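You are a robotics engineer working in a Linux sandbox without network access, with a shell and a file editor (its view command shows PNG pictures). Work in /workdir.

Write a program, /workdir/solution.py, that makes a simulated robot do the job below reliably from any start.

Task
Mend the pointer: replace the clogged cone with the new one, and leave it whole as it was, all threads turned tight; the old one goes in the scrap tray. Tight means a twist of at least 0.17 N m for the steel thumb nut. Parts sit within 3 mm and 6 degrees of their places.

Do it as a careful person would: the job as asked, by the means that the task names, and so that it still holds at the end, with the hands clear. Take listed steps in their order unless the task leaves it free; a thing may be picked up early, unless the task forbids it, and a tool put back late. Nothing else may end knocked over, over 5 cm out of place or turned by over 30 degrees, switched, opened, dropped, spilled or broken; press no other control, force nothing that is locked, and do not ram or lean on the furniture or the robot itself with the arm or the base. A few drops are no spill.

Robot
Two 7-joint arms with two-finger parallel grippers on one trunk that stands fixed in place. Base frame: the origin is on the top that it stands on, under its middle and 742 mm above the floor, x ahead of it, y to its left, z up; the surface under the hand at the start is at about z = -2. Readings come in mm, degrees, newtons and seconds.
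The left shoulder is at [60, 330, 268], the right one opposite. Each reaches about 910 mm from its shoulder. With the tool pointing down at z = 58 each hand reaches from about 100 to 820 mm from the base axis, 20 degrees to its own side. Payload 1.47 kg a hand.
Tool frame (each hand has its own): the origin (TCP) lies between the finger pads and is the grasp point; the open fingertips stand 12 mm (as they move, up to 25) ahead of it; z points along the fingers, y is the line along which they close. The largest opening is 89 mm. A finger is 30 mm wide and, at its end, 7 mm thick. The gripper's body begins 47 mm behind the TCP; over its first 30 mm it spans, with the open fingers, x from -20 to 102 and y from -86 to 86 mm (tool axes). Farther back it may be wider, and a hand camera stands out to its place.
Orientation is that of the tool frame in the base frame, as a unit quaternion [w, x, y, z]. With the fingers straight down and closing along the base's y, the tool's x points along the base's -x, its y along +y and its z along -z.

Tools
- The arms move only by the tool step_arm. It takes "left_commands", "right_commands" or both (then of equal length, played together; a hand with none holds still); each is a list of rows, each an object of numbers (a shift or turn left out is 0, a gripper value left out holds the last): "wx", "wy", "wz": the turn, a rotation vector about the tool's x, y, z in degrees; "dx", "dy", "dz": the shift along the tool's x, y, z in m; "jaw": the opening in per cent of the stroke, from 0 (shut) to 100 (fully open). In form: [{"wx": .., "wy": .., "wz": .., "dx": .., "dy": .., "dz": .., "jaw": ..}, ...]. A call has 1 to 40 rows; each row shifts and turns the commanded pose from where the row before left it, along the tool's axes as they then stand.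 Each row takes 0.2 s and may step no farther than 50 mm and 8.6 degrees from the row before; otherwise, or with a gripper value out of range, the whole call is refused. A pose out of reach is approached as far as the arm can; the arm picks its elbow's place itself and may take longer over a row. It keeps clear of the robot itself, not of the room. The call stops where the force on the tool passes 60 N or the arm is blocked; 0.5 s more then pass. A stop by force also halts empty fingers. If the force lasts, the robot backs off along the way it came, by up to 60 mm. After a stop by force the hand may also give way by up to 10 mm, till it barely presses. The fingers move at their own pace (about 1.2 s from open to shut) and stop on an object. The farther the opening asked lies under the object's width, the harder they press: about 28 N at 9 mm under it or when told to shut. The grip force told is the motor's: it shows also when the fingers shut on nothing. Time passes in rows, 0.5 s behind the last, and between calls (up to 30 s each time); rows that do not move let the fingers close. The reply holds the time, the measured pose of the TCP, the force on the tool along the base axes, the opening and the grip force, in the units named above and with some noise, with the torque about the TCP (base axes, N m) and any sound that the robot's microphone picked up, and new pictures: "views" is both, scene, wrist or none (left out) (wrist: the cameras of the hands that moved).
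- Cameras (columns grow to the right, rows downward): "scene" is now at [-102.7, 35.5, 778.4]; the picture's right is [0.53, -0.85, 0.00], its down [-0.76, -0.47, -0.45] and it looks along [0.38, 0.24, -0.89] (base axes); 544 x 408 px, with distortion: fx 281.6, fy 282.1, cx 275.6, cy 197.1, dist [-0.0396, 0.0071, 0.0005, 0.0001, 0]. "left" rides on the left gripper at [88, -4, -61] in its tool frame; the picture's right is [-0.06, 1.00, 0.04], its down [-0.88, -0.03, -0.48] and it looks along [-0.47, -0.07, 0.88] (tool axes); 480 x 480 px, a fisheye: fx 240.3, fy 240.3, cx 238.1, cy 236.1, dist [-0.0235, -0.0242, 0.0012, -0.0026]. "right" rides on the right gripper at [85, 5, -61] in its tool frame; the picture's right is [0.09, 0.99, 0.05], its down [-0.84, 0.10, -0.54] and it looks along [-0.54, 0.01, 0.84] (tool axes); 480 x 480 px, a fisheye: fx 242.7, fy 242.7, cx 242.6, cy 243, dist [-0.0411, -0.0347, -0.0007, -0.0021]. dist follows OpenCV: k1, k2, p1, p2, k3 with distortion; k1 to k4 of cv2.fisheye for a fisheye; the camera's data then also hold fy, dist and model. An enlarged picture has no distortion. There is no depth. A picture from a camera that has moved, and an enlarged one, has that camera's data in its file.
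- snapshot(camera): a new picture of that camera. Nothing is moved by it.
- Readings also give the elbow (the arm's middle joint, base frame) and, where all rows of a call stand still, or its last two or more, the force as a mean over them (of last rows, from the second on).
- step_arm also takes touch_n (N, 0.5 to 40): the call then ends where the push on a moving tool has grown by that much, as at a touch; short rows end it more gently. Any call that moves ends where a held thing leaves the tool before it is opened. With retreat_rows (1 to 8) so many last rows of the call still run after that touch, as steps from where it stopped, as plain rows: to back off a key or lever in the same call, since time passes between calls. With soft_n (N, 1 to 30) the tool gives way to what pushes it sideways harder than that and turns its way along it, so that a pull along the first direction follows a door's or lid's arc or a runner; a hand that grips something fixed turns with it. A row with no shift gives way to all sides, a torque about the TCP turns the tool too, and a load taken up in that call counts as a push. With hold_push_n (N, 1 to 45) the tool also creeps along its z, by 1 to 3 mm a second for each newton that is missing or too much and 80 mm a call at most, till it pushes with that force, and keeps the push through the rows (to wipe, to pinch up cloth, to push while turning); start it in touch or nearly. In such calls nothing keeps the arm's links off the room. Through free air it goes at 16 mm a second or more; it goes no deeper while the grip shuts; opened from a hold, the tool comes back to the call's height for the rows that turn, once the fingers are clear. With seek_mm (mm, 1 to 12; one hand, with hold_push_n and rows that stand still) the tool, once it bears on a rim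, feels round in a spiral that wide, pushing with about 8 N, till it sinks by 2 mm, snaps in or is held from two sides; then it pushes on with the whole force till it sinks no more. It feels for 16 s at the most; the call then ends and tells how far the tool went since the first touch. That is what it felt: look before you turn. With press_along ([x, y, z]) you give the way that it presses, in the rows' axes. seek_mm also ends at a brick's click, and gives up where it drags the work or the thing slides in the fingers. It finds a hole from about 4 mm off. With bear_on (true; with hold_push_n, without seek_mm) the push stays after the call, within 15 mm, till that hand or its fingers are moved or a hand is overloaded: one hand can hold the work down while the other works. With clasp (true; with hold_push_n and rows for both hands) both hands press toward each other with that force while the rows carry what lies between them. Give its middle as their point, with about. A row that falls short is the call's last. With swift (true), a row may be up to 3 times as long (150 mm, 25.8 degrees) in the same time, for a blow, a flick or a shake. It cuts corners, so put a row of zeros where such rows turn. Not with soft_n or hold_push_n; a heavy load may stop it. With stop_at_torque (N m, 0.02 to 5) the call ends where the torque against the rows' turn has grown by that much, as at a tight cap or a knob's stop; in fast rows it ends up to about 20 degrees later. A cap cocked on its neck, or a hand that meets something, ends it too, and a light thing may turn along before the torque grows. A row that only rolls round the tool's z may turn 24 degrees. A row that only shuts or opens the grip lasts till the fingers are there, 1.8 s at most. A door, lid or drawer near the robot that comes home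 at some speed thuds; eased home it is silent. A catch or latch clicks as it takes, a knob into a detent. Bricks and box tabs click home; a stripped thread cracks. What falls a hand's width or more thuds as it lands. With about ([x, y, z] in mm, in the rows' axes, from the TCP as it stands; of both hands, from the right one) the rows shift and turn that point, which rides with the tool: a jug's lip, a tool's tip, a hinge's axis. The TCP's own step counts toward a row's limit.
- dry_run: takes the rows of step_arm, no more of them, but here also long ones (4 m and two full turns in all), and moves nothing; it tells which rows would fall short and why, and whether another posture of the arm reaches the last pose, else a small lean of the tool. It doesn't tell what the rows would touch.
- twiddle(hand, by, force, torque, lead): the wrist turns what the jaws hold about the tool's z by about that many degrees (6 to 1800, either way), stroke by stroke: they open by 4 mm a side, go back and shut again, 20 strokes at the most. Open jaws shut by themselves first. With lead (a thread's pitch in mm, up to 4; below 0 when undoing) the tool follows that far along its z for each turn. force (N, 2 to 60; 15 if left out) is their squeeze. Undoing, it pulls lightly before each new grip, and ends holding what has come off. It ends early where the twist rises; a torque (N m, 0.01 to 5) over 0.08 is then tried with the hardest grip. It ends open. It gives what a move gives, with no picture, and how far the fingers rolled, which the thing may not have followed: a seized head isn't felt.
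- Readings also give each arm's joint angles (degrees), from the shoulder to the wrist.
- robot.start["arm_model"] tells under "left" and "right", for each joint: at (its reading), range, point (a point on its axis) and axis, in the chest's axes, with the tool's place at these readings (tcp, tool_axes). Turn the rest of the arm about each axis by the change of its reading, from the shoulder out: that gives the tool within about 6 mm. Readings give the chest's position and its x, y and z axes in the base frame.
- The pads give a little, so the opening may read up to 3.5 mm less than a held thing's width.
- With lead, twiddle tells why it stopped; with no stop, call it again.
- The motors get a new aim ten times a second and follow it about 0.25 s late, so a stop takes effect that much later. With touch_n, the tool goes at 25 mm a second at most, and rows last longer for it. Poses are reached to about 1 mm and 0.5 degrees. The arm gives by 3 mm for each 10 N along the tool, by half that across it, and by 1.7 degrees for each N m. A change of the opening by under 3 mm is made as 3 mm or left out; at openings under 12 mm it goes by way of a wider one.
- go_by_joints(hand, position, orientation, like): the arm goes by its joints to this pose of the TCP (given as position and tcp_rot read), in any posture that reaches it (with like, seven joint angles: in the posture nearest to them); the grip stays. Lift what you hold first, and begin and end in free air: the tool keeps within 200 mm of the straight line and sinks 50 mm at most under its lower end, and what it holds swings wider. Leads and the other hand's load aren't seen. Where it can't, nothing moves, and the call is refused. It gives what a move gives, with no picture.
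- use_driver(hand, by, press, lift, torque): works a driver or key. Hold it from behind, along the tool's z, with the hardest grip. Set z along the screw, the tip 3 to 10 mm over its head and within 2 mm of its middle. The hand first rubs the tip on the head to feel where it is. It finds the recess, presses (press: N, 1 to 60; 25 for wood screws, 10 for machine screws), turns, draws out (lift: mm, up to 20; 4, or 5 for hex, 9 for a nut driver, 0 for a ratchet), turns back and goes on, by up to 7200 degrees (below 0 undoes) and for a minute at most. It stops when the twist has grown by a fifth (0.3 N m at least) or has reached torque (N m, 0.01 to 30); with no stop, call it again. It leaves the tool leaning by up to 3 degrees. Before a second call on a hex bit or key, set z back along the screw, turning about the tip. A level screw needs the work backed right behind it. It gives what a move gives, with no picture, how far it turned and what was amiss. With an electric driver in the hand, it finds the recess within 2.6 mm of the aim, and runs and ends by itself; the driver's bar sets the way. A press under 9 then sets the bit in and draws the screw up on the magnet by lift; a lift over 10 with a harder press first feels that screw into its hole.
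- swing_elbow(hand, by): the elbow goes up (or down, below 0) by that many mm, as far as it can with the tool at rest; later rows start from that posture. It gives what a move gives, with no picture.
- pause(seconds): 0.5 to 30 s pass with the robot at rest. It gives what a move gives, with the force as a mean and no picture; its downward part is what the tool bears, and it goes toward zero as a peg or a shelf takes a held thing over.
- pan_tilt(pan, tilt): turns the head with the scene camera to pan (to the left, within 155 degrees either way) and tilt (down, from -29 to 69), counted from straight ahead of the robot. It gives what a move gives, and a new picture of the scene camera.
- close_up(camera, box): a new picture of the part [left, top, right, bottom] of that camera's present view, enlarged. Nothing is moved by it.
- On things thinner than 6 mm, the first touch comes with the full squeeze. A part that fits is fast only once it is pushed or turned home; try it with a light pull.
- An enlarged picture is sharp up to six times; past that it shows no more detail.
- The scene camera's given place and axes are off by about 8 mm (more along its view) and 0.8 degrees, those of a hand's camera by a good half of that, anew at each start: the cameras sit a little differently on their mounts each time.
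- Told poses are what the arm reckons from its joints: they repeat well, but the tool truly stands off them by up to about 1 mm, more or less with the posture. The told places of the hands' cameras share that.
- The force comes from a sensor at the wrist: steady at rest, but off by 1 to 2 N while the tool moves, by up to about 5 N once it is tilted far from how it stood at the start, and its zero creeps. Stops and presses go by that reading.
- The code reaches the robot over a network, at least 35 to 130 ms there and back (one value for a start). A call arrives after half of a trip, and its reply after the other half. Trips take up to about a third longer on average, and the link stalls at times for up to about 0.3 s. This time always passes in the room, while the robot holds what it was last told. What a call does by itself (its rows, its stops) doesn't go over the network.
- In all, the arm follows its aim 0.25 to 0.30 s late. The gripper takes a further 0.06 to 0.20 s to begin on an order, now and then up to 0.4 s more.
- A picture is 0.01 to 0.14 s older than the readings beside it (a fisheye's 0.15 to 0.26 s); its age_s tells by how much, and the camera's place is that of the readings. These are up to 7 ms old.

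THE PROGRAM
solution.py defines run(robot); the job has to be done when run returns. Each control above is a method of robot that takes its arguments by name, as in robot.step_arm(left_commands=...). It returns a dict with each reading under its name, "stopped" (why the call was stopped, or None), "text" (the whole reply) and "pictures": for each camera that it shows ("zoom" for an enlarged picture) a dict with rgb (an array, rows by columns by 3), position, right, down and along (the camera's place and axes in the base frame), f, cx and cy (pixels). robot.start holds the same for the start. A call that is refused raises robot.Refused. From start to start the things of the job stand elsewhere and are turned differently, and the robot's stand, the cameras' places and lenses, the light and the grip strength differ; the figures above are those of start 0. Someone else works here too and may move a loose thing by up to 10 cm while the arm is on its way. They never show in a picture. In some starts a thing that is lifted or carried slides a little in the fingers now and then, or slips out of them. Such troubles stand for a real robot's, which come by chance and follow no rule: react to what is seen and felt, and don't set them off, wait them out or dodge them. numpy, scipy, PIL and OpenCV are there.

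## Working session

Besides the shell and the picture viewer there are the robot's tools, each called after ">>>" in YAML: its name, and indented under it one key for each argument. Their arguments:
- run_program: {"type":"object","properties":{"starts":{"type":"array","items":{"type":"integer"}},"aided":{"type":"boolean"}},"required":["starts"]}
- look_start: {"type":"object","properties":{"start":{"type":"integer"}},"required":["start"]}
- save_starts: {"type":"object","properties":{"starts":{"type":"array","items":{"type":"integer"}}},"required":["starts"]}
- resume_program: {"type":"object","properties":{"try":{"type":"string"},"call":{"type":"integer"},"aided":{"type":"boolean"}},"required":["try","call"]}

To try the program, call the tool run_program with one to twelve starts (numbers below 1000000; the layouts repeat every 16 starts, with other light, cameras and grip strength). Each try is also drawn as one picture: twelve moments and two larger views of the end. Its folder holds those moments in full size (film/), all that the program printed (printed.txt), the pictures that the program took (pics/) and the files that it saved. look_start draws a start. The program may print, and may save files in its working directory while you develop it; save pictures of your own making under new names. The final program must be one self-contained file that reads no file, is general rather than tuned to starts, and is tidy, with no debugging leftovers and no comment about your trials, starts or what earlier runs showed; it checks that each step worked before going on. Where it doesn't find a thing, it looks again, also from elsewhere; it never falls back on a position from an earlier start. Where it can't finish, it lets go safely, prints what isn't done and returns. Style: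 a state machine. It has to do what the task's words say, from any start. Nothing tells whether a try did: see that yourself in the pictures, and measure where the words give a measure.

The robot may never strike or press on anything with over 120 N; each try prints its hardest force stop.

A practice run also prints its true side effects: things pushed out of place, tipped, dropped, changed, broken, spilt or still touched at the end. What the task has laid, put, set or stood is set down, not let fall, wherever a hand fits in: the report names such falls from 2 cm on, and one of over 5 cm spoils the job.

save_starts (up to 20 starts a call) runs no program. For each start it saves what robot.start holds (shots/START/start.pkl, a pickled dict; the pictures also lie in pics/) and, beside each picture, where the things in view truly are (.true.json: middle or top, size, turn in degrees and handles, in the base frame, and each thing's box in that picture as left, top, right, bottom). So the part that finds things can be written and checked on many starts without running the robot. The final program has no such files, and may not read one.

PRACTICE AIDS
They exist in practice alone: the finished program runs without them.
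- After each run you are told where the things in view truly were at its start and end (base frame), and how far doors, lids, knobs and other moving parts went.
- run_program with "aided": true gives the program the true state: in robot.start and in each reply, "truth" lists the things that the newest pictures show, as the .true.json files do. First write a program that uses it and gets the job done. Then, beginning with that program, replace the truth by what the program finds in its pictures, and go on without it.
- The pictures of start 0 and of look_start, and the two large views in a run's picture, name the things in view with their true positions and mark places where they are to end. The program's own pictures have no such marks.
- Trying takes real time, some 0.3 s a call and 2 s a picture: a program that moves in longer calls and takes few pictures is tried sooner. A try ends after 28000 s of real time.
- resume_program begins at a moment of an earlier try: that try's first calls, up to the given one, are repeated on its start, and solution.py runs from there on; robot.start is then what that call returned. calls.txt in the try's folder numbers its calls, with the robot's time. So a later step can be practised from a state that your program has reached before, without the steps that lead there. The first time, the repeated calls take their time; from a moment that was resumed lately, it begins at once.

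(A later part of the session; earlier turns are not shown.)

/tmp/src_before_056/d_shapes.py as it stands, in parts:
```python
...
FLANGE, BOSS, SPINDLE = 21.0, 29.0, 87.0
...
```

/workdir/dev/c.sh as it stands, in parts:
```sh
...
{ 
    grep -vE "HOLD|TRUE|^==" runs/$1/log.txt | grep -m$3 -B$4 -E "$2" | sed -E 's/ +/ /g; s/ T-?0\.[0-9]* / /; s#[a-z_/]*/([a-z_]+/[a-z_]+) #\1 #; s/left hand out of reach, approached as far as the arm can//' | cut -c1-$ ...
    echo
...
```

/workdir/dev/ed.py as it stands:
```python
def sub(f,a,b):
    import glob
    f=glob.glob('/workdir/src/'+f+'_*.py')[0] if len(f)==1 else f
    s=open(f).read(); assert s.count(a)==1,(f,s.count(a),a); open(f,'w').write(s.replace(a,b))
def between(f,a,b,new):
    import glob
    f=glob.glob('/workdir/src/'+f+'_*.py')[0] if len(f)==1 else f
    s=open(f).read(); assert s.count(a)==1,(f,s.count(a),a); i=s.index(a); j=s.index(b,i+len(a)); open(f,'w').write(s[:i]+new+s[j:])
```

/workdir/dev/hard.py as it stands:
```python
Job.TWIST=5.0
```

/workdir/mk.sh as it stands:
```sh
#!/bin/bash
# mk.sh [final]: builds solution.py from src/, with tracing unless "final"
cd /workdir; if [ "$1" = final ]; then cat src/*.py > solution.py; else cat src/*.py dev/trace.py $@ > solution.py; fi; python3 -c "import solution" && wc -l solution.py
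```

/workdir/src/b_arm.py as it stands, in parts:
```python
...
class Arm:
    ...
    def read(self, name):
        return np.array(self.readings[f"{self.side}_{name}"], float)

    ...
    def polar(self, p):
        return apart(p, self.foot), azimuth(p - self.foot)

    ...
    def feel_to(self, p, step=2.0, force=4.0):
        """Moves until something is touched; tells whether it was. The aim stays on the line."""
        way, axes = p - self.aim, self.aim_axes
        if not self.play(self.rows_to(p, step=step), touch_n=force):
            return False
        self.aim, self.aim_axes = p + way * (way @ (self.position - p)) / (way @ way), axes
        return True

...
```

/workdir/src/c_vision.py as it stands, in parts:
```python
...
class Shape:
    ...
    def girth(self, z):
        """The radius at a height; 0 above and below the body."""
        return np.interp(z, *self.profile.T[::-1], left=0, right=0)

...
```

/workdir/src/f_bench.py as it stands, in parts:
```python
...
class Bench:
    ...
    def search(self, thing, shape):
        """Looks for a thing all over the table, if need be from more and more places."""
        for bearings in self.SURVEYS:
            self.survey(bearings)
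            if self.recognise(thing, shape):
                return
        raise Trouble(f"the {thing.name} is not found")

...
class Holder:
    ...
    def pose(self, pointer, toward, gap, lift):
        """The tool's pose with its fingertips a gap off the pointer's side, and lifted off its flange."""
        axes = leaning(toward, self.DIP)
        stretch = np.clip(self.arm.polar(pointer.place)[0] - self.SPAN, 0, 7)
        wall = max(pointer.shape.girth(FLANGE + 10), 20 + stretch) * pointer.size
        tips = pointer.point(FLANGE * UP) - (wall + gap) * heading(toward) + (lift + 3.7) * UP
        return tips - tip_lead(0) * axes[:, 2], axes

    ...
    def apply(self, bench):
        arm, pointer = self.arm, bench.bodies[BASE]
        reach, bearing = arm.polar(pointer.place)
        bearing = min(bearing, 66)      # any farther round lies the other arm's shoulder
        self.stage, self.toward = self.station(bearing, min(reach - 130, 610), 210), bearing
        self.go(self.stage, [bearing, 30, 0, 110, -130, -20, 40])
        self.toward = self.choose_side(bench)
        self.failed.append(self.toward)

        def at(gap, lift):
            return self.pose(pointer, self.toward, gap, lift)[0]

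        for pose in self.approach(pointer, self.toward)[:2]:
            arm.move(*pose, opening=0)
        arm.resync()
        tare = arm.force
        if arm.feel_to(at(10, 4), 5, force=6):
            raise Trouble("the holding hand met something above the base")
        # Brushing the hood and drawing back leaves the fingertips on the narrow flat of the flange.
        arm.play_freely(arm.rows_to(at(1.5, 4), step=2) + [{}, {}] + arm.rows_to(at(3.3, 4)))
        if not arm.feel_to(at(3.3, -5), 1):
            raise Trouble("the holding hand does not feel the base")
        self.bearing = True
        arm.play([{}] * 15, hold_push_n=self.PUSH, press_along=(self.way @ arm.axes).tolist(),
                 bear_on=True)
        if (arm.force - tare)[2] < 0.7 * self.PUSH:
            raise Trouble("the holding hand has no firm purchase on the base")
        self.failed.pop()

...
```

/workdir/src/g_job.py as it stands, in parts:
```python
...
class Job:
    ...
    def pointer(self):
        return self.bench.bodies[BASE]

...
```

```bash
cd /workdir && grep -E ' r |TROUBLE|stopped' runs/056_start120/log.txt | grep -E 'apply|TROUBLE|stopped' | sed -E 's/ +/ /g; s#[a-z_/]*/([a-z_]+/[a-z_]+) #\1 #' | cut -c1-230; J=1 dev/l 056_start120 '== tighten' 60 170 'fit|TRUE' | sed -n '9,50p'
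```

```text
37 t61 r go/take_posture [198.4 -75.4 210.1] y-28.7 F [ 0.1 0. -0.7] T0.02 w0.0 J [ 40 -47 0 164 -143 -24 40 -445] 
39 t63 r apply/move [205.7 -9.5 153.6] y-48.4 F [-0.2 -0.5 -0.1] T0.03 w0.0 J [ 16 -39 46 159 -119 -11 58 -337] 
40 t64 r apply/move [212.8 -3.1 69.2] y-48.5 F [-0.4 -0.1 -0.2] T-0.01 w0.0 J [ 28 -10 42 160 -131 19 68 -305] 
41 t66 r apply/feel_to [221.4 2.6 36.9] y-48.5 F [-0.4 0. -0.4] T-0.01 w0.0 J [ 27 1 42 159 -136 29 69 -275] 
42 t68 r hold_base/apply [226.3 6.9 37.1] y-48.5 F [-0.6 -0.9 -0.6] T0.00 w0.0 J [ 26 2 41 158 -136 29 68 -273] 
43 t70 r apply/feel_to [226. 6.9 33.4] y-48.4 F [-0.1 0. -0.1] T0.01 w0.0 J [ 26 4 41 158 -136 30 68 -272] TOUCH
44 t74 r hold_base/apply [225.6 6.6 32.6] y-48.6 F [-0.9 -7.9 33.5] T0.02 w0.0 J [ 27 4 42 159 -137 34 70 -269] 
72 t110 r go/take_posture [199.3 -75.1 210. ] y-28.7 F [ 0.1 -0.3 -0.5] T0.04 w0.0 J [ 40 -47 0 164 -142 -24 40 -445] 
74 t111 r apply/move [212.6 -4.6 154.1] y-48.9 F [-0.3 -0.1 -0.6] T0.00 w0.0 J [ 15 -37 46 158 -118 -10 57 -333] 
75 t113 r apply/move [219.3 2.2 69.1] y-48.8 F [ 0. -0.2 -0.1] T0.04 w0.0 J [ 29 -8 40 159 -131 20 67 -300] 
76 t115 r apply/feel_to [227.9 8. 36.9] y-48.9 F [ 0.1 0.3 -0.4] T0.01 w0.0 J [ 28 3 40 158 -136 30 68 -273] 
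77 t117 r hold_base/apply [232.7 12.5 36.6] y-48.8 F [-1.1 -0.6 -0.4] T-0.01 w0.0 J [ 28 4 39 156 -136 30 68 -271] 
78 t118 r apply/feel_to [232.7 12.4 36.5] y-48.8 F [-0.6 -0.4 -0.3] T0.01 w0.0 J [ 28 4 39 157 -136 30 68 -271] TOUCH
79 t122 r hold_base/apply [232.2 12. 35.6] y-49.3 F [ 0.1 -6.5 33. ] T-0.07 w0.0 J [ 28 4 40 158 -137 34 70 -269] 
254 t463 r go/take_posture [199.7 -74.2 209.8] y-28.5 F [ 0.1 0.1 -0.4] T0.01 w0.0 J [ 39 -46 0 164 -141 -24 38 -442] 
256 t465 r apply/move [212.1 -3.8 153.3] y-48.2 F [-0.1 0. -0.5] T-0.01 w0.0 J [ 16 -37 45 159 -117 -10 54 -334] 
257 t466 r apply/move [218.7 3.5 68.7] y-48.2 F [-0.4 0. -0.4] T-0.03 w0.0 J [ 27 -8 41 159 -131 20 67 -300] 
258 t468 r apply/feel_to [227.9 9.5 36.9] y-48.2 F [-0.1 0.2 -0.3] T-0.02 w0.0 J [ 27 3 41 157 -136 30 68 -272] 
259 t470 r hold_base/apply [233. 14.4 37.7] y-48.2 F [-0.1 0.3 -0.1] T-0.03 w0.0 J [ 26 4 40 156 -136 30 67 -270] 
260 t472 r apply/feel_to [233.1 13.3 36.2] y-48.2 F [-0.2 0.5 -0.3] T-0.06 w0.0 J [ 26 4 40 156 -136 30 67 -271] TOUCH
261 t475 r hold_base/apply [232.6 13.2 35.3] y-49.1 F [-1.8 -8. 35.3] T-0.09 w0.0 J [ 27 5 41 158 -137 34 69 -268] 
268 t483 l tighten [261.7 40. 100.8] y-102.3 F [0. 0.2 0.2] T-0.01 w32.4 J [ 47 -9 7 150 2 39 131 324] stopped in row 7 (right hand): the force on the tool passed its limit at 98 N (the readings are from after the stop); the comma
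!! TROUBLE the left hand was stopped: stopped in row 7 (right hand): the force on the tool passed its limit at 98 N (the readings are from after the stop); the commanded pose is now the measured one
278 t499 r go/take_posture [199.1 -73.7 209.9] y-28.7 F [-0.5 0.2 -0.6] T-0.06 w0.0 J [ 38 -47 1 164 -140 -25 38 -441] 
280 t500 r apply/move [211.6 -3.8 154. ] y-48.8 F [-0.1 0.1 -0.2] T-0.02 w0.0 J [ 14 -38 47 159 -116 -11 55 -330] 
281 t502 r apply/move [219.2 3.2 68.8] y-48.5 F [-0.4 0.3 -0.6] T-0.05 w0.0 J [ 27 -8 42 159 -131 20 67 -300] 
282 t504 r apply/feel_to [227.2 9.9 37.7] y-48.7 F [-0.1 0.1 -0.2] T-0.02 w0.0 J [ 26 3 42 157 -135 30 67 -273] 
283 t506 r hold_base/apply [232.4 14.4 37.4] y-48.7 F [-0.4 0.1 -0.7] T-0.03 w0.0 J [ 26 4 41 156 -135 30 67 -270] 
284 t507 r apply/feel_to [232.3 14.2 36.1] y-48.7 F [-0.2 -0.1 -0.2] T-0.01 w0.0 J [ 26 4 41 156 -135 30 67 -270] TOUCH
285 t508 r hold_base/apply [231. 13.4 34.2] y-48.7 F [-0.1 0. -0.2] T-0.01 w0.0 J [ 26 5 41 157 -136 32 67 -269] stopped in row 3 (right hand): the force on the tool passed its limit at 73 N (the readings are from after the stop);
!! TROUBLE the holding hand has no firm purchase on the base
294 t521 r go/take_posture [202.1 -71.1 210.2] y-28.6 F [-0.1 0.2 -0.3] T-0.03 w0.0 J [ 38 -46 1 164 -139 -24 36 -438] 
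296 t523 r apply/move [207.9 8.3 153.2] y-58.9 F [ 0. -0.1 -0.3] T0.00 w0.0 J [ -3 -56 66 151 -116 -26 76 -269] 
297 t524 r apply/move [216. 13.5 68.6] y-58.8 F [-0.2 -0.6 -0.7] T0.05 w0.0 J [ -9 -25 84 154 -114 8 72 -259] 
298 t526 r apply/feel_to [225.4 19. 37.2] y-58.7 F [ 0. -0.1 -0.2] T0.01 w0.0 J [ -32 -19 107 152 -122 17 79 -227] 
299 t529 r hold_base/apply [230.9 22. 37.5] y-58.7 F [-0.3 0.1 -0.5] T-0.02 w0.0 J [ -34 -20 109 151 -123 16 80 -223] 
300 t530 r apply/feel_to [230.4 21.9 35.8] y-58.7 F [-0.3 -0.2 -0.3] T-0.01 w0.0 J [ -35 -20 110 151 -123 16 81 -221] TOUCH
301 t531 r hold_base/apply [227.6 20.4 33.4] y-58.9 F [-0.3 0.3 -0.1] T-0.05 w0.0 J [ -35 -20 110 151 -123 17 81 -221] stopped in row 3 (right hand): the force on the tool passed its limit at 113 N (the readings are from after the
!! TROUBLE the holding hand has no firm purchase on the base
310 t544 r go/take_posture [203.2 -69.5 209.8] y-28.9 F [-1. 0.3 -0.5] T-0.13 w0.0 J [ 37 -45 1 164 -137 -24 33 -435] 
312 t545 r apply/move [224.2 -7.5 153.8] y-38.7 F [-0.7 -0.1 -0.6] T-0.06 w0.0 J [ 51 -25 3 161 -124 2 38 -392] 
313 t547 r apply/move [230.7 0.3 69.1] y-38.7 F [-0.2 0.1 -0.7] T-0.03 w0.0 J [ 73 -6 -10 159 -151 20 71 -314] 
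314 t549 r apply/feel_to [237. 8. 37.6] y-38.7 F [ 0. 0. -0.6] T-0.02 w0.0 J [ 74 2 -9 156 -157 25 79 -269] 
315 t551 r hold_base/apply [240.8 12.5 36.7] y-38.8 F [-0.3 0. -0.2] T-0.04 w0.0 J [ 74 3 -9 155 -158 25 80 -264] 
316 t552 r apply/feel_to [240.8 13.3 36.1] y-38.8 F [-0.6 0.1 -0.2] T-0.05 w0.0 J [ 74 4 -9 155 -158 25 80 -261] TOUCH
317 t556 r hold_base/apply [239.5 12. 33.9] y-39.3 F [-2.9 -7.8 33.6] T-0.11 w0.0 J [ 74 4 -8 157 -158 29 82 -261] 
373 t677 l tighten [264.8 45.3 90.9] y-173.3 F [0.2 0.9 0.4] T-0.10 w24.0 J [ 29 -9 25 151 7 37 55 310] stopped in row 4 (left hand): the torque grew by the amount asked; the commanded pose is now the measured one
260 t472 r apply/feel_to [233.1 13.3 36.2] y-48.2 F [-0.2 0.5 -0.3] T-0.06 w0.0 J [ 26 4 40 156 -136 30 67 -271] TOUCH
261 t475 r hold_base/apply [232.6 13.2 35.3] y-49.1 F [-1.8 -8. 35.3] T-0.09 w0.0 J [ 27 5 41 158 -137 34 69 -268] 
262 t477 l sweep/glide [261.6 40.2 147.5] y-138.3 F [-0.1 0.1 0.1] T-0.01 w42.4 J [ 52 -16 2 147 0 48 96 354] 
 HOLD [232.6 13.3 35.3] F [-1.8 -7.8 35.3] Jr [ 27 5 41 158 -137 34 69]
264 t478 l straddle/move [261.6 39.8 131.4] y-138.4 F [0.1 0.4 0.2] T-0.02 w42.4 J [ 52 -14 2 149 0 44 96 344] 
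 HOLD [232.6 13.3 35.3] F [-1.8 -7.8 35.2] Jr [ 27 5 41 158 -137 34 69]
266 t479 l straddle/move [261.8 39.5 121.5] y-138.4 F [0.1 0.1 0.2] T-0.01 w42.4 J [ 52 -12 2 149 0 42 96 340] 
 HOLD [232.6 13.3 35.3] F [-1.7 -7.7 35.1] Jr [ 27 5 41 158 -137 34 69]
267 t481 l straddle/feel_to [261.4 39.8 100.6] y-138.4 F [-0.2 0.1 0.3] T-0.02 w42.4 J [ 52 -9 2 151 0 38 96 326] 
 HOLD [232.6 13.4 35.3] F [-1.9 -7.6 35. ] Jr [ 27 5 41 157 -137 34 69]
268 t483 l tighten [261.7 40. 100.8] y-102.3 F [0. 0.2 0.2] T-0.01 w32.4 J [ 47 -9 7 150 2 39 131 324] stopped in row 7 (right hand): the force on the tool passed its lim
 HOLD [228.7 10.6 32.9] F [-0.4 0.1 0. ] Jr [ 27 5 41 158 -136 34 69]
!! TROUBLE the left hand was stopped: stopped in row 7 (right hand): the force on the tool passed its limit at 98 N (the readings are from after the stop); the commanded 
== recover 268
269 t484 l recover [261.7 39.9 100.8] y-102.3 F [0. 0.1 0.3] T-0.01 w32.4 J [ 47 -9 7 150 2 39 131 324] 
 HOLD [228.9 10.6 32.9] F [ 0.1 0.3 -0.2] Jr [ 27 5 41 158 -136 34 69]
270 t486 l recover/set_jaws [261.7 39.9 100.7] y-102.3 F [-0.1 0.1 0.3] T0.00 w38.3 J [ 47 -9 7 150 2 39 131 324] 
 HOLD [228.8 10.6 32.8] F [-0.1 -0.1 -0.2] Jr [ 27 5 41 158 -136 34 69]
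271 t487 l rise/move [261.4 40.1 147.5] y-102.3 F [0. 0. 0.1] T-0.02 w38.3 J [ 47 -16 7 147 3 48 130 347] 
 HOLD [228.9 10.6 32.8] F [-0.2 -0.3 0.2] Jr [ 27 5 41 158 -136 34 69]
272 t488 l recover/move [261.4 40.1 147.3] y-102.3 F [0. 0.2 0.1] T-0.01 w38.3 J [ 47 -16 7 147 3 48 130 347] 
 HOLD [228.9 10.6 32.8] F [-0.1 -0.3 0.2] Jr [ 27 5 41 158 -136 34 69]
273 t490 r withdraw/move [237.2 18.2 65.7] y-48.8 F [-0.1 0.1 -0.3] T-0.02 w0.0 J [ 26 -2 41 156 -134 24 66 -287] 
274 t492 r recover/withdraw [200.2 -73.6 210.5] y-28.9 F [ 0. 0.7 -0.6] T-0.05 w0.0 J [ 42 -46 -1 163 -144 -23 42 -448] 
275 t494 r go/take_posture [ 394.8 -271.1 334.9] y-80.0 F [0.1 0.1 0. ] T-0.02 w0.0 J [ -13 -37 8 136 -155 -39 62 -290] 
== plan 275
== tighten 275
276 t497 l sweep/glide [261.5 40.5 147.2] y-155.3 F [0. 0.1 0. ] T-0.03 w69.7 J [ 53 -16 2 147 0 48 79 354] 
278 t499 r go/take_posture [199.1 -73.7 209.9] y-28.7 F [-0.5 0.2 -0.6] T-0.06 w0.0 J [ 38 -47 1 164 -140 -25 38 -441] 
280 t500 r apply/move [211.6 -3.8 154. ] y-48.8 F [-0.1 0.1 -0.2] T-0.02 w0.0 J [ 14 -38 47 159 -116 -11 55 -330] 
281 t502 r apply/move [219.2 3.2 68.8] y-48.5 F [-0.4 0.3 -0.6] T-0.05 w0.0 J [ 27 -8 42 159 -131 20 67 -300] 
282 t504 r apply/feel_to [227.2 9.9 37.7] y-48.7 F [-0.1 0.1 -0.2] T-0.02 w0.0 J [ 26 3 42 157 -135 30 67 -273] 
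283 t506 r hold_base/apply [232.4 14.4 37.4] y-48.7 F [-0.4 0.1 -0.7] T-0.03 w0.0 J [ 26 4 41 156 -135 30 67 -270] 
284 t507 r apply/feel_to [232.3 14.2 36.1] y-48.7 F [-0.2 -0.1 -0.2] T-0.01 w0.0 J [ 26 4 41 156 -135 30 67 -270] TOUCH
285 t508 r hold_base/apply [231. 13.4 34.2] y-48.7 F [-0.1 0. -0.2] T-0.01 w0.0 J [ 26 5 41 157 -136 32 67 -269] stopped in row 3 (right hand): the force on the tool pass
!! TROUBLE the holding hand has no firm purchase on the base
== recover 285
286 t510 l recover [261.6 40.5 147.2] y-155.2 F [0. 0.3 0. ] T-0.02 w69.7 J [ 53 -16 2 147 0 48 79 354] 
 HOLD [231.2 13.6 34.4] F [ 0.4 0.2 -0.3] Jr [ 26 5 41 157 -136 32 67]
287 t511 l recover/set_jaws [261.6 40.5 147.2] y-155.2 F [0. 0.3 0.1] T-0.02 w75.6 J [ 53 -16 2 147 0 48 79 354] 
 HOLD [231.2 13.5 34.4] F [ 0.2 0.2 -0.3] Jr [ 26 5 41 157 -136 32 67]
288 t512 l recover/move [261.6 40.5 147.2] y-155.2 F [0.1 0.3 0.1] T-0.02 w75.6 J [ 53 -16 2 147 0 48 79 354] 
```

```bash
cd /workdir && cat > dev/hz <<'E'
#!/usr/bin/env python3
# hz PREFIX...: the holder's tip (radius from the axis, height over the flange) at the touch and after the push
import glob,re,sys,numpy as np
for pre in sys.argv[1:]:
  for d in sorted(glob.glob('/workdir/runs/%s*'%pre)):
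    try: L=open(d+'/log.txt').read().split('\n')
    except OSError: continue
    m=re.search(r'z (\S+) size (\S+)',[l for l in L if l.startswith('END')][-1]); z,size=map(float,m.groups())
    n=int(d.split('start')[-1].split('_')[0]); out=[]; P=None
    for i,l in enumerate(L):
        if 'fit look_at pointer' in l: P=np.array(re.findall(r'\[([^]]*)\]',l)[0].split(),float)
        if ' r ' in l and 'apply/feel_to' in l and 'TOUCH' in l and P is not None:
            nx=[x for x in L[i+1:i+9] if re.match(r'\d+ t',x)]
            if not nx or 'apply' not in nx[0]: continue
            s=''
            for x in (l,nx[0]):
                a=[np.array(s.split(),float) for s in re.findall(r'\[([^]]*)\]',x)[:3]]
                y=np.radians(float(re.search(r' y(\S+)',x).group(1))+90)
                tip=a[0]+17.2*np.array([np.cos(y),np.sin(y),-1])
                s+='%.1f/%.1f '%(np.hypot(*(tip-P)[:2])/size,tip[2]-z-21*size)
            out.append(s+'F%d'%(a[1][:2]@[np.cos(y),np.sin(y)])+(' STOP' if 'stopped' in nx[0] else ''))
    print(n,'L%d'%(n%16),'%.3f'%size,' | '.join(out))
E
chmod +x dev/hz; dev/hz 046 055 056
```

```text
19 L3 1.036 30.0/2.8 30.6/2.2 F-1 | 23.1/6.0 23.9/3.9 F-2 | 23.1/5.2 24.0/3.7 F-1
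22 L6 0.964 30.9/8.1 33.0/1.7 F-7 | 24.0/4.3 24.9/3.0 F-10 | 23.5/5.7 24.6/4.1 F-8
23 L7 1.030 30.3/3.2 30.7/2.7 F-2 | 30.6/3.0 31.2/2.5 F-2 | 24.1/3.8 25.0/2.6 F-4 | 23.8/4.1 25.2/2.9 F-5
26 L10 0.999 31.0/2.8 31.7/2.2 F0 | 24.0/4.5 26.2/1.9 F-1 | 23.4/6.2 25.5/3.8 F-2
28 L12 1.005 
32 L0 0.997 30.5/5.1 31.8/1.9 F-7 | 24.2/5.2 27.1/1.8 F-10
59 L11 0.997 30.8/6.8 32.3/2.8 F-6 | 24.0/4.9 24.1/4.1 F-4 | 23.4/5.7 24.0/5.1 F-4
69 L5 0.973 31.1/1.7 31.4/0.8 F-2 | 23.4/4.9 25.3/2.4 F-5 | 23.2/5.2 25.7/2.1 F-1
100 L4 0.968 29.2/3.6 29.9/2.8 F-3 | 23.1/5.3 23.8/4.3 F-6 | 23.3/5.6 24.2/3.7 F-4
103 L7 1.026 30.6/2.5 31.1/1.9 F-2 | 24.3/3.7 25.9/1.9 F-4
104 L8 0.963 30.6/2.2 31.4/1.6 F-5 | 23.2/5.0 25.2/2.7 F-7 | 22.7/5.6 26.9/2.5 F-1 STOP | 23.4/5.2 23.1/4.4 F-4
105 L9 0.979 30.6/3.0 31.2/2.3 F-6 | 22.9/5.9 24.8/3.7 F-7
107 L11 0.993 30.4/2.8 30.9/2.2 F-7 | 23.0/4.2 25.0/2.1 F-6 | 24.5/3.6 25.8/2.1 F-8
109 L13 1.040 30.1/3.0 31.0/2.2 F-4 | 23.3/5.2 25.7/2.2 F-7 | 23.2/5.9 24.5/4.3 F-7
110 L14 1.035 30.1/4.1 31.3/3.4 F-4 | 23.7/6.0 26.0/3.1 F-8 | 23.0/7.2 24.3/5.3 F-5
98 L2 1.019 29.2/4.7 29.7/3.9 F-6 | 23.2/6.1 25.1/4.1 F-7 | 24.4/5.6 25.9/4.1 F-7
103 L7 1.028 29.9/2.2 30.3/1.4 F-5 | 23.5/4.3 24.0/3.5 F-6 | 22.6/5.7 23.2/4.9 F-6
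104 L8 0.961 30.3/2.3 30.9/1.2 F-6 | 23.0/5.1 26.2/1.7 F-8 | 23.1/5.2 25.1/3.0 F-8
105 L9 0.981 29.6/3.3 30.5/2.5 F-5 | 23.2/6.2 23.3/5.4 F-4 | 23.2/5.8 25.0/3.7 F-6
120 L8 0.968 30.8/3.5 31.3/2.7 F-5 | 23.3/6.6 24.0/5.7 F-4 | 23.1/6.3 23.5/5.4 F-6 | 23.1/6.2 24.6/4.3 F0 STOP | 23.6/5.9 26.9/3.5 F0 STOP | 23.3/6.2 25.2/4.0 F-7
98 L2 1.021 29.7/4.9 30.4/3.9 F-5 | 23.9/5.7 25.0/4.2 F-8 | 23.7/6.6 24.0/5.6 F-4
```

```bash
cd /workdir && cat dev/hy | head -20; python3 - <<'E'
exec(open('dev/ed.py').read())
sub('f','''        stretch = np.clip(self.arm.polar(pointer.place)[0] - self.SPAN, 0, 7)
        wall = max(pointer.shape.girth(FLANGE + 10), 20 + stretch) * pointer.size
''','''        wall = max(pointer.shape.girth(FLANGE + 3), 24.7) * pointer.size
''')
sub('f','''        if not arm.feel_to(at(3.3, -5), 1):''','''        if not arm.feel_to(at(3.3, -7), 1, force=8):''')
E
./mk.sh dev/hard.py; dev/hy 055; dev/hy 056
```

```text
#!/usr/bin/env python3
import sys,glob,re
for pre in sys.argv[1:]:
  o=[]
  for d in sorted(glob.glob('/workdir/runs/%s*'%pre)):
    try: L=open(d+'/log.txt').read().split('\n')
    except OSError: continue
    if not any(l.startswith('== check') for l in L) or not L[0].startswith('== survey'): continue
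    y=lambda n:[float(l.split(']')[1].split()[0]) for l in L if 'TRUE pointer '+n in l]
    h,b=y('hood'),y('base'); o.append('%s(L%d): h%+d b%+d'%(d.split('start')[-1],int(d.split('start')[-1])%16,h[-1]-h[0],b[-1]-b[0]))
  print(pre,' | '.join(o))
1938 solution.py
055 100(L4): h+1 b+0 | 104(L8): h+2 b-2 | 107(L11): h+2 b-1 | 109(L13): h+0 b+0 | 110(L14): h-2 b+0
056 103(L7): h+0 b+0 | 104(L8): h+2 b+0 | 105(L9): h+0 b+0 | 120(L8): h+0 b-2 | 98(L2): h+0 b+0
```

>>> run_program:
  starts: [120,124,122,113,115]
  aided: true

```text
start 120: the program ran to its end; ended at 703 s after 406 calls; force stops 0; side effects: none; picture: runs/057_start120/film.png
truly, at the start (base frame, mm): new cone middle [165.0, 199.0, 7.0], turned -40.0 degrees; pointer hood middle [260.0, 38.0, 56.0], turned -106.0 degrees; scrap tray top [214.0, -116.0, -4.0], turned -118.0 degrees; leaflet middle [504.0, -16.0, 131.0], turned -93.0 degrees; tone block middle [292.0, -208.0, 3.0], turned -81.0 degrees; tone block middle [393.0, -336.0, 3.0], turned 21.0 degrees; scrap tray middle [214.0, -116.0, 6.0], turned -118.0 degrees; pointer base middle [260.0, 38.0, 34.0], turned -106.0 degrees; tone block middle [218.0, -241.0, 3.0], turned -122.0 degrees
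truly, at the end (base frame, mm): new cone middle [263.0, 42.0, 35.0], turned -50.0 degrees; pointer hood middle [262.0, 43.0, 56.0], turned -105.0 degrees; clogged cone middle [214.0, -116.0, 11.0], turned -123.0 degrees; scrap tray top [214.0, -116.0, -4.0], turned -118.0 degrees; scrap tray middle [214.0, -116.0, 6.0], turned -118.0 degrees; pointer base middle [262.0, 43.0, 34.0], turned -109.0 degrees; tone block middle [292.0, -208.0, 3.0], turned -81.0 degrees; tone block middle [218.0, -241.0, 3.0], turned -122.0 degrees; leaflet middle [504.0, -16.0, 131.0], turned -93.0 degrees; tone block middle [393.0, -336.0, 3.0], turned 21.0 degrees; tone block middle [307.0, -447.0, 3.0], turned 155.0 degrees; tone scale frame middle [199.0, -459.0, -1.0], turned -103.0 degrees
The nut is tightened with 0.29 N m.
The pointer is mended, and the clogged cone is in the scrap tray.

start 124: the program ran to its end; ended at 705 s after 414 calls; force stops 0; side effects: none; picture: runs/057_start124/film.png
truly, at the start (base frame, mm): new cone middle [156.0, 497.0, 8.0], turned -17.0 degrees; pointer hood middle [281.0, 449.0, 60.0], turned -64.0 degrees; scrap tray top [292.0, 314.0, -3.0], turned -100.0 degrees; tone block middle [495.0, 84.0, 3.0], turned 46.0 degrees; tone block middle [416.0, -5.0, 3.0], turned -134.0 degrees; tone block middle [381.0, 147.0, 3.0], turned -85.0 degrees; tone scale frame middle [327.0, -26.0, 0.0], turned -81.0 degrees; tone block middle [482.0, -123.0, 3.0], turned -78.0 degrees; tone block middle [269.0, 200.0, 3.0], turned -90.0 degrees; leaflet middle [531.0, 375.0, 128.0], turned -85.0 degrees; scrap tray middle [292.0, 314.0, 6.0], turned -100.0 degrees; tone block middle [419.0, -279.0, 3.0], turned -46.0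 degrees; tone block middle [325.0, -297.0, 3.0], turned 7.0 degrees
truly, at the end (base frame, mm): new cone middle [282.0, 451.0, 37.0], turned 35.0 degrees; pointer hood middle [282.0, 451.0, 60.0], turned -65.0 degrees; clogged cone middle [293.0, 318.0, 12.0], turned -96.0 degrees; scrap tray top [292.0, 314.0, -3.0], turned -100.0 degrees; scrap tray middle [292.0, 314.0, 6.0], turned -100.0 degrees; tone block middle [269.0, 200.0, 3.0], turned -90.0 degrees; pointer base middle [282.0, 451.0, 37.0], turned -65.0 degrees; tone block middle [381.0, 147.0, 3.0], turned -85.0 degrees; leaflet middle [531.0, 375.0, 128.0], turned -85.0 degrees; tone block middle [419.0, -279.0, 3.0], turned -46.0 degrees; tone block middle [325.0, -297.0, 3.0], turned 7.0 degrees; tone block middle [495.0, 84.0, 3.0], turned 46.0 degrees; tone block middle [416.0, -5.0, 3.0], turned -134.0 degrees; tone block middle [482.0, -123.0, 3.0], turned -78.0 degrees; tone scale frame middle [327.0, -26.0, 0.0], turned -81.0 degrees
The nut is tightened with 0.30 N m.
The pointer is mended, and the clogged cone is in the scrap tray.

start 122: the program ran to its end; ended at 665 s after 387 calls; force stops 0; side effects: none; picture: runs/057_start122/film.png
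truly, at the start (base frame, mm): new cone middle [196.0, 532.0, 12.0], turned 161.0 degrees; pointer hood middle [250.0, 393.0, 63.0], turned -77.0 degrees; scrap tray top [282.0, 211.0, 1.0], turned -93.0 degrees; tone block middle [447.0, -29.0, 7.0], turned -27.0 degrees; tone block middle [380.0, 93.0, 7.0], turned -113.0 degrees; tone block middle [366.0, -74.0, 7.0], turned -170.0 degrees; tone block middle [259.0, 102.0, 7.0], turned -110.0 degrees; leaflet middle [528.0, 337.0, 124.0], turned -85.0 degrees; scrap tray middle [282.0, 211.0, 10.0], turned -93.0 degrees; tone scale frame middle [278.0, -134.0, 4.0], turned -89.0 degrees; tone block middle [373.0, -233.0, 7.0], turned -110.0 degrees; tone block middle [405.0, -302.0, 7.0], turned -94.0 degrees
truly, at the end (base frame, mm): new cone middle [254.0, 393.0, 41.0], turned 81.0 degrees; clamp collar middle [253.0, 394.0, 64.0], turned -65.0 degrees; steel thumb nut middle [253.0, 393.0, 79.0], turned 49.0 degrees; pointer hood middle [253.0, 393.0, 63.0], turned -75.0 degrees; clogged cone middle [283.0, 214.0, 16.0], turned -122.0 degrees; scrap tray top [282.0, 211.0, 1.0], turned -93.0 degrees; scrap tray middle [282.0, 211.0, 10.0], turned -93.0 degrees; tone block middle [259.0, 102.0, 7.0], turned -110.0 degrees; pointer base middle [253.0, 393.0, 41.0], turned -76.0 degrees; tone block middle [380.0, 93.0, 7.0], turned -113.0 degrees; leaflet middle [528.0, 337.0, 124.0], turned -85.0 degrees; tone block middle [405.0, -302.0, 7.0], turned -94.0 degrees; tone block middle [373.0, -233.0, 7.0], turned -110.0 degrees; tone block middle [447.0, -29.0, 7.0], turned -27.0 degrees; tone block middle [366.0, -74.0, 7.0], turned -170.0 degrees; tone scale frame middle [278.0, -134.0, 4.0], turned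 -89.0 degrees
The nut is tightened with 0.29 N m.
FETCH: the hood is not seen at its place
The pointer is mended, and the clogged cone is in the scrap tray.

start 113: the program ran to its end; ended at 955 s after 542 calls; force stops 0; side effects: none; picture: runs/057_start113/film.png
truly, at the start (base frame, mm): new cone middle [247.0, 512.0, 13.0], turned -169.0 degrees; pointer hood middle [228.0, 343.0, 64.0], turned -87.0 degrees; scrap tray top [299.0, 207.0, 2.0], turned -95.0 degrees; tone block middle [465.0, 32.0, 9.0], turned 47.0 degrees; tone block middle [377.0, 73.0, 9.0], turned -131.0 degrees; tone block middle [485.0, -100.0, 9.0], turned 165.0 degrees; tone block middle [279.0, 76.0, 9.0], turned -58.0 degrees; tone scale frame middle [334.0, -120.0, 5.0], turned -77.0 degrees; tone block middle [474.0, -228.0, 9.0], turned -77.0 degrees; scrap tray middle [299.0, 207.0, 12.0], turned -95.0 degrees; tone block middle [360.0, -316.0, 9.0], turned -4.0 degrees; tone block middle [453.0, -336.0, 9.0], turned -138.0 degrees
truly, at the end (base frame, mm): new cone middle [229.0, 343.0, 42.0], turned 151.0 degrees; clamp collar middle [229.0, 343.0, 64.0], turned 37.0 degrees; steel thumb nut middle [228.0, 343.0, 79.0], turned 37.0 degrees; pointer hood middle [228.0, 343.0, 64.0], turned -87.0 degrees; clogged cone middle [299.0, 208.0, 17.0], turned -117.0 degrees; scrap tray top [299.0, 207.0, 2.0], turned -95.0 degrees; scrap tray middle [299.0, 207.0, 12.0], turned -95.0 degrees; pointer base middle [228.0, 343.0, 41.0], turned -87.0 degrees; tone block middle [279.0, 76.0, 9.0], turned -58.0 degrees; tone block middle [377.0, 73.0, 9.0], turned -131.0 degrees; tone block middle [465.0, 32.0, 9.0], turned 47.0 degrees; leaflet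 middle [463.0, 480.0, 138.0], turned -83.0 degrees; tone block middle [360.0, -316.0, 9.0], turned -4.0 degrees; tone block middle [453.0, -336.0, 9.0], turned -138.0 degrees; tone block middle [474.0, -228.0, 9.0], turned -77.0 degrees; tone scale frame middle [334.0, -120.0, 5.0], turned -77.0 degrees
PULL_HOOD: the holding hand does not feel the base
PULL_HOOD: the holding hand does not feel the base
PULL_HOOD: the holding hand does not feel the base
PULL_HOOD: the holding hand does not feel the base
UNDO_NUT: the holding hand does not feel the base
UNDO_NUT: the holding hand does not feel the base
FETCH: the collar is no longer under the hand
FETCH: the collar is not seen at its place
The nut is tightened with 0.43 N m.
The pointer is mended, and the clogged cone is in the scrap tray.

start 115: the program ran to its end; ended at 739 s after 415 calls; force stops 0; side effects: none; picture: runs/057_start115/film.png
truly, at the start (base frame, mm): new cone middle [345.0, 342.0, 8.0], turned -133.0 degrees; pointer hood middle [307.0, 186.0, 61.0], turned -104.0 degrees; scrap tray top [270.0, 43.0, -4.0], turned -80.0 degrees; leaflet middle [506.0, 164.0, 118.0], turned -98.0 degrees; tone block middle [374.0, -83.0, 4.0], turned -167.0 degrees; scrap tray middle [270.0, 43.0, 5.0], turned -80.0 degrees; pointer base middle [307.0, 186.0, 38.0], turned -104.0 degrees; tone block middle [423.0, -192.0, 4.0], turned -7.0 degrees; tone block middle [248.0, -76.0, 4.0], turned -100.0 degrees; tone block middle [328.0, -304.0, 4.0], turned 179.0 degrees
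truly, at the end (base frame, mm): new cone middle [307.0, 189.0, 38.0], turned -179.0 degrees; pointer hood middle [307.0, 189.0, 61.0], turned -107.0 degrees; clogged cone middle [272.0, 42.0, 12.0], turned -129.0 degrees; scrap tray top [270.0, 43.0, -4.0], turned -80.0 degrees; scrap tray middle [270.0, 43.0, 5.0], turned -80.0 degrees; pointer base middle [307.0, 189.0, 38.0], turned -107.0 degrees; tone block middle [248.0, -76.0, 4.0], turned -100.0 degrees; tone block middle [374.0, -83.0, 4.0], turned -167.0 degrees; leaflet middle [506.0, 164.0, 118.0], turned -98.0 degrees; tone block middle [328.0, -304.0, 4.0], turned 179.0 degrees; tone block middle [423.0, -192.0, 4.0], turned -7.0 degrees; tone scale frame middle [236.0, -289.0, 0.0], turned -97.0 degrees; tone block middle [388.0, -458.0, 4.0], turned -53.0 degrees
SET_ON: the left hand was stopped: stopped in row 5 (left hand): the held thing left the tool; the commanded pose is now the measured one
The nut is tightened with 0.48 N m.
The pointer is mended, and the clogged cone is in the scrap tray.
```

```bash
cd /workdir && dev/hz 057; dev/hy 057; dev/sm 057; grep -E 'apply/feel_to' runs/057_start113/log.txt | sed -E 's/ +/ /g; s#[a-z_/]*/([a-z_]+/[a-z_]+) #\1 #' | cut -c1-150 | awk 'NR%2==0'; grep END runs/057_start113/log.txt; grep -h 'apply/feel_to.*TOUCH' runs/057_start12*/log.txt | sed -E 's/ +/ /g; s#[a-z_/]*/([a-z_]+/[a-z_]+) #\1 #' | cut -c1-90
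```

```text
113 L1 0.990 30.8/0.7 31.4/0.1 F-2 | 28.2/0.7 29.0/0.1 F0 | 28.3/0.7 29.2/-0.2 F-1
115 L3 1.035 29.9/3.2 30.4/2.5 F-5 | 26.9/3.3 27.6/2.6 F-2 | 28.3/3.3 28.7/2.6 F-7
120 L8 0.960 31.2/2.6 31.4/2.1 F-6 | 28.0/2.7 28.4/1.9 F-5 | 27.5/2.7 27.9/2.2 F-5
122 L10 1.001 30.7/3.2 31.4/2.5 F-1 | 27.4/3.0 28.3/2.4 F0 | 28.1/3.3 29.2/2.2 F0
124 L12 1.005 29.5/3.8 30.4/2.8 F-4 | 26.7/3.5 27.8/2.8 F-2 | 26.6/3.4 28.4/2.9 F-2
057 113(L1): h+0 b+0 | 115(L3): h-3 b-3 | 120(L8): h+1 b-3 | 122(L10): h+2 b+1 | 124(L12): h-1 b-1
113 L1 extra make_room measure recover pull_hood recover pull_hood recover pull_hood recover pull_hood recover undo_nut recover undo_nut recover recover find fetch fetch slide_back | pop -4.3 snap -0.3
     == pull_hood 63 the holding hand does not feel the base == recover 73
     == pull_hood 78 the holding hand does not feel the base == recover 87
     == pull_hood 92 the holding hand does not feel the base == recover 101
     == pull_hood 106 the holding hand does not feel the base == recover 115
     == undo_nut 154 the holding hand does not feel the base == recover 163
     == undo_nut 168 the holding hand does not feel the base == recover 177
     == fetch 296 the collar is no longer under the hand == recover 301
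     == fetch 305 the collar is not seen at its place == recover 307
115 L3 extra recover find fetch set_on | pop -21.5 snap 31.4
     == set_on 171 the left hand was stopped: stopped in row 5 (left hand): the held thing left the tool; the commande == recover 172
120 L8 extra park fetch | pop -15.7 snap 12.9
122 L10 extra recover find fetch | pop -16.3 snap 24.6
     == fetch 321 the hood is not seen at its place == recover 323
124 L12 extra  | pop -9.7 snap 20.
73 t120 r apply/feel_to [253.5 295.2 38.4] y3.9 F [ 1.2 -2.4 5.9] T0.20 w0.0 J [ 35 53 31 91 -132 -8 -1 -155] 
87 t145 r apply/feel_to [261.7 297.6 38.8] y14.5 F [ 2. -2.8 5.5] T0.21 w0.0 J [ 42 57 21 79 -132 -24 -5 -133] 
101 t171 r apply/feel_to [253.6 295.7 38.5] y4.2 F [ 2.2 -6. 7. ] T0.23 w0.0 J [ 36 53 30 90 -133 -9 0 -152] 
115 t196 r apply/feel_to [261.6 296.7 39. ] y14.2 F [ 2. -2.7 5.4] T0.24 w0.0 J [ 41 57 22 78 -135 -24 -2 -132] 
129 t221 r apply/feel_to [252.8 295.8 38.6] y4.2 F [ 1.4 -1.1 1. ] T0.19 w0.0 J [ 36 53 30 90 -133 -9 0 -152] TOUCH
163 t276 r apply/feel_to [253.6 299.9 38.5] y4.0 F [ 1.4 -3.7 7. ] T0.19 w0.0 J [ 37 54 30 87 -141 -9 8 -148] 
177 t301 r apply/feel_to [262. 300.2 38.7] y14.4 F [ 1.5 -2.6 5.3] T0.23 w0.0 J [ 40 59 25 76 -143 -23 3 -133] 
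191 t324 r apply/feel_to [253.5 298.9 38.6] y4.0 F [ 1.4 -0.9 1.4] T0.20 w0.0 J [ 38 53 29 87 -141 -10 9 -146] TOUCH
386 t684 r apply/feel_to [253.7 298.6 38.6] y4.0 F [ 1.7 -0.4 1.1] T0.21 w0.0 J [ 38 53 29 87 -141 -10 9 -146] TOUCH
END mount [-1.46 -5.49  3.42 -0.47  0.23  0.16] z -0.04 size 0.990
43 t71 r apply/feel_to [222.5 10.7 33.1] y-53.5 F [-1.4 0. -0.3] T-0.02 w0.0 J [ 0 10 70 1
78 t120 r apply/feel_to [228.4 9.6 33.2] y-48.5 F [-0.5 -0.3 0. ] T0.02 w0.0 J [ 26 4 42 1
268 t474 r apply/feel_to [228.7 11.5 33.2] y-48.6 F [-0.7 -0.1 0.8] T-0.02 w0.0 J [ 26 5 4
46 t80 r apply/feel_to [261.8 347. 38.9] y15.3 F [-0.3 -0.8 0.5] T0.03 w0.0 J [ 54 67 10 5
81 t133 r apply/feel_to [262.9 350.4 38.7] y15.1 F [ 0.1 -0.3 1. ] T0.01 w0.0 J [ 55 68 8 
232 t414 r apply/feel_to [263.1 350.4 39. ] y15.2 F [ 0.1 -0.4 0.9] T0.04 w0.0 J [ 56 68 6
48 t73 r apply/feel_to [276.5 402.4 35.8] y-5.7 F [1.8 0.3 1.1] T0.11 w0.0 J [ 71 74 -16 3
88 t128 r apply/feel_to [272.7 406.4 35.5] y-10.9 F [1.7 0.6 1.4] T0.11 w0.0 J [ 76 72 -22
272 t468 r apply/feel_to [277. 406.4 35.4] y-5.9 F [2. 0.4 0.8] T0.14 w0.0 J [ 76 79 -38 3
```

```bash
cd /workdir && python3 - <<'E'
exec(open('dev/ed.py').read())
sub('f','''at(3.3, -7), 1, force=8)''','''at(3.3, -13), 1, force=7)''')
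E
./mk.sh; dev/l 057_start115 '== set_on 171' 30 150 'HOLD|fit' | head -24
```

```text
1937 solution.py
== set_on 171
172 t341 l carry/glide [340.3 328.1 59.8] y-100.1 F [-0.6 0.3 -0.1] T0.01 w26.0 stopped in row 5 (left hand): the held thing left the tool; the comman
 TRUE new cone [347.0, 342.0, 8.0] -145.0 0 [-8.0, 24.0]
!! TROUBLE the left hand was stopped: stopped in row 5 (left hand): the held thing left the tool; the commanded pose is now the measured one
== recover 172
173 t342 l recover [340.5 328.3 59.9] y-100.1 F [-0.5 0.3 -0.3] T0.01 w26.0 
174 t343 l recover/set_jaws [340.5 328.3 59.8] y-100.1 F [-0.4 0.3 -0.2] T0.01 w48.1 
175 t345 l rise/move [339.7 328. 148.3] y-100.1 F [-0.7 0. 0. ] T0.01 w48.1 
176 t346 l recover/move [339.8 327.9 148.1] y-100.1 F [-0.7 0. -0.1] T0.01 w48.1 
== plan 176
== find 176
177 t349 l sweep/glide [272.8 117.3 330.3] y-135.0 F [-0.5 0.3 -0.3] T0.00 w48.1 
178 t350 l change_posture/take_posture [271.8 117.3 329.8] y-135.0 F [-0.4 0.5 -0.1] T0.01 w48.1 
179 t355 l change_posture/take_posture [222.8 167.7 329.5] y-135.1 F [-0.3 0.2 0.1] T0.01 w48.1 
180 t358 l sweep/glide [300.3 329.7 188.3] y-70.2 F [-0.7 0.2 0.1] T0.00 w69.9 
181 t359 l sweep/glide [299.8 329.2 148.1] y-70.2 F [-0.7 0.4 0.1] T0.02 w69.9 
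183 t362 l sweep/glide [300. 329.3 147.9] y-150.1 F [-0.6 0.1 0. ] T0.01 w69.9 
 examine new cone [340.35 329. 32.92] [347.07 342. 8.35] toward 0 score 1.82 sup 0.85 pres 0.88 red 1 tilt 0 alt 1.04/180
== plan 184
== fetch 184
185 t366 l sweep/glide [222. 167.2 329.7] y-135.1 F [-0.3 0.4 -0.5] T0.01 w69.9 
186 t366 l change_posture/take_posture [222.1 167.5 329.3] y-135.1 F [-0.2 0.5 -0.5] T0.01 w69.9 
187 t371 l change_posture/take_posture [272. 118.1 329.3] y-135.0 F [-0.7 0.3 -0.1] T0.01 w69.9 
188 t374 l sweep/glide [347.3 342.4 187.6] y-97.7 F [-0.7 0.4 0. ] T0.01 w56.1 
```

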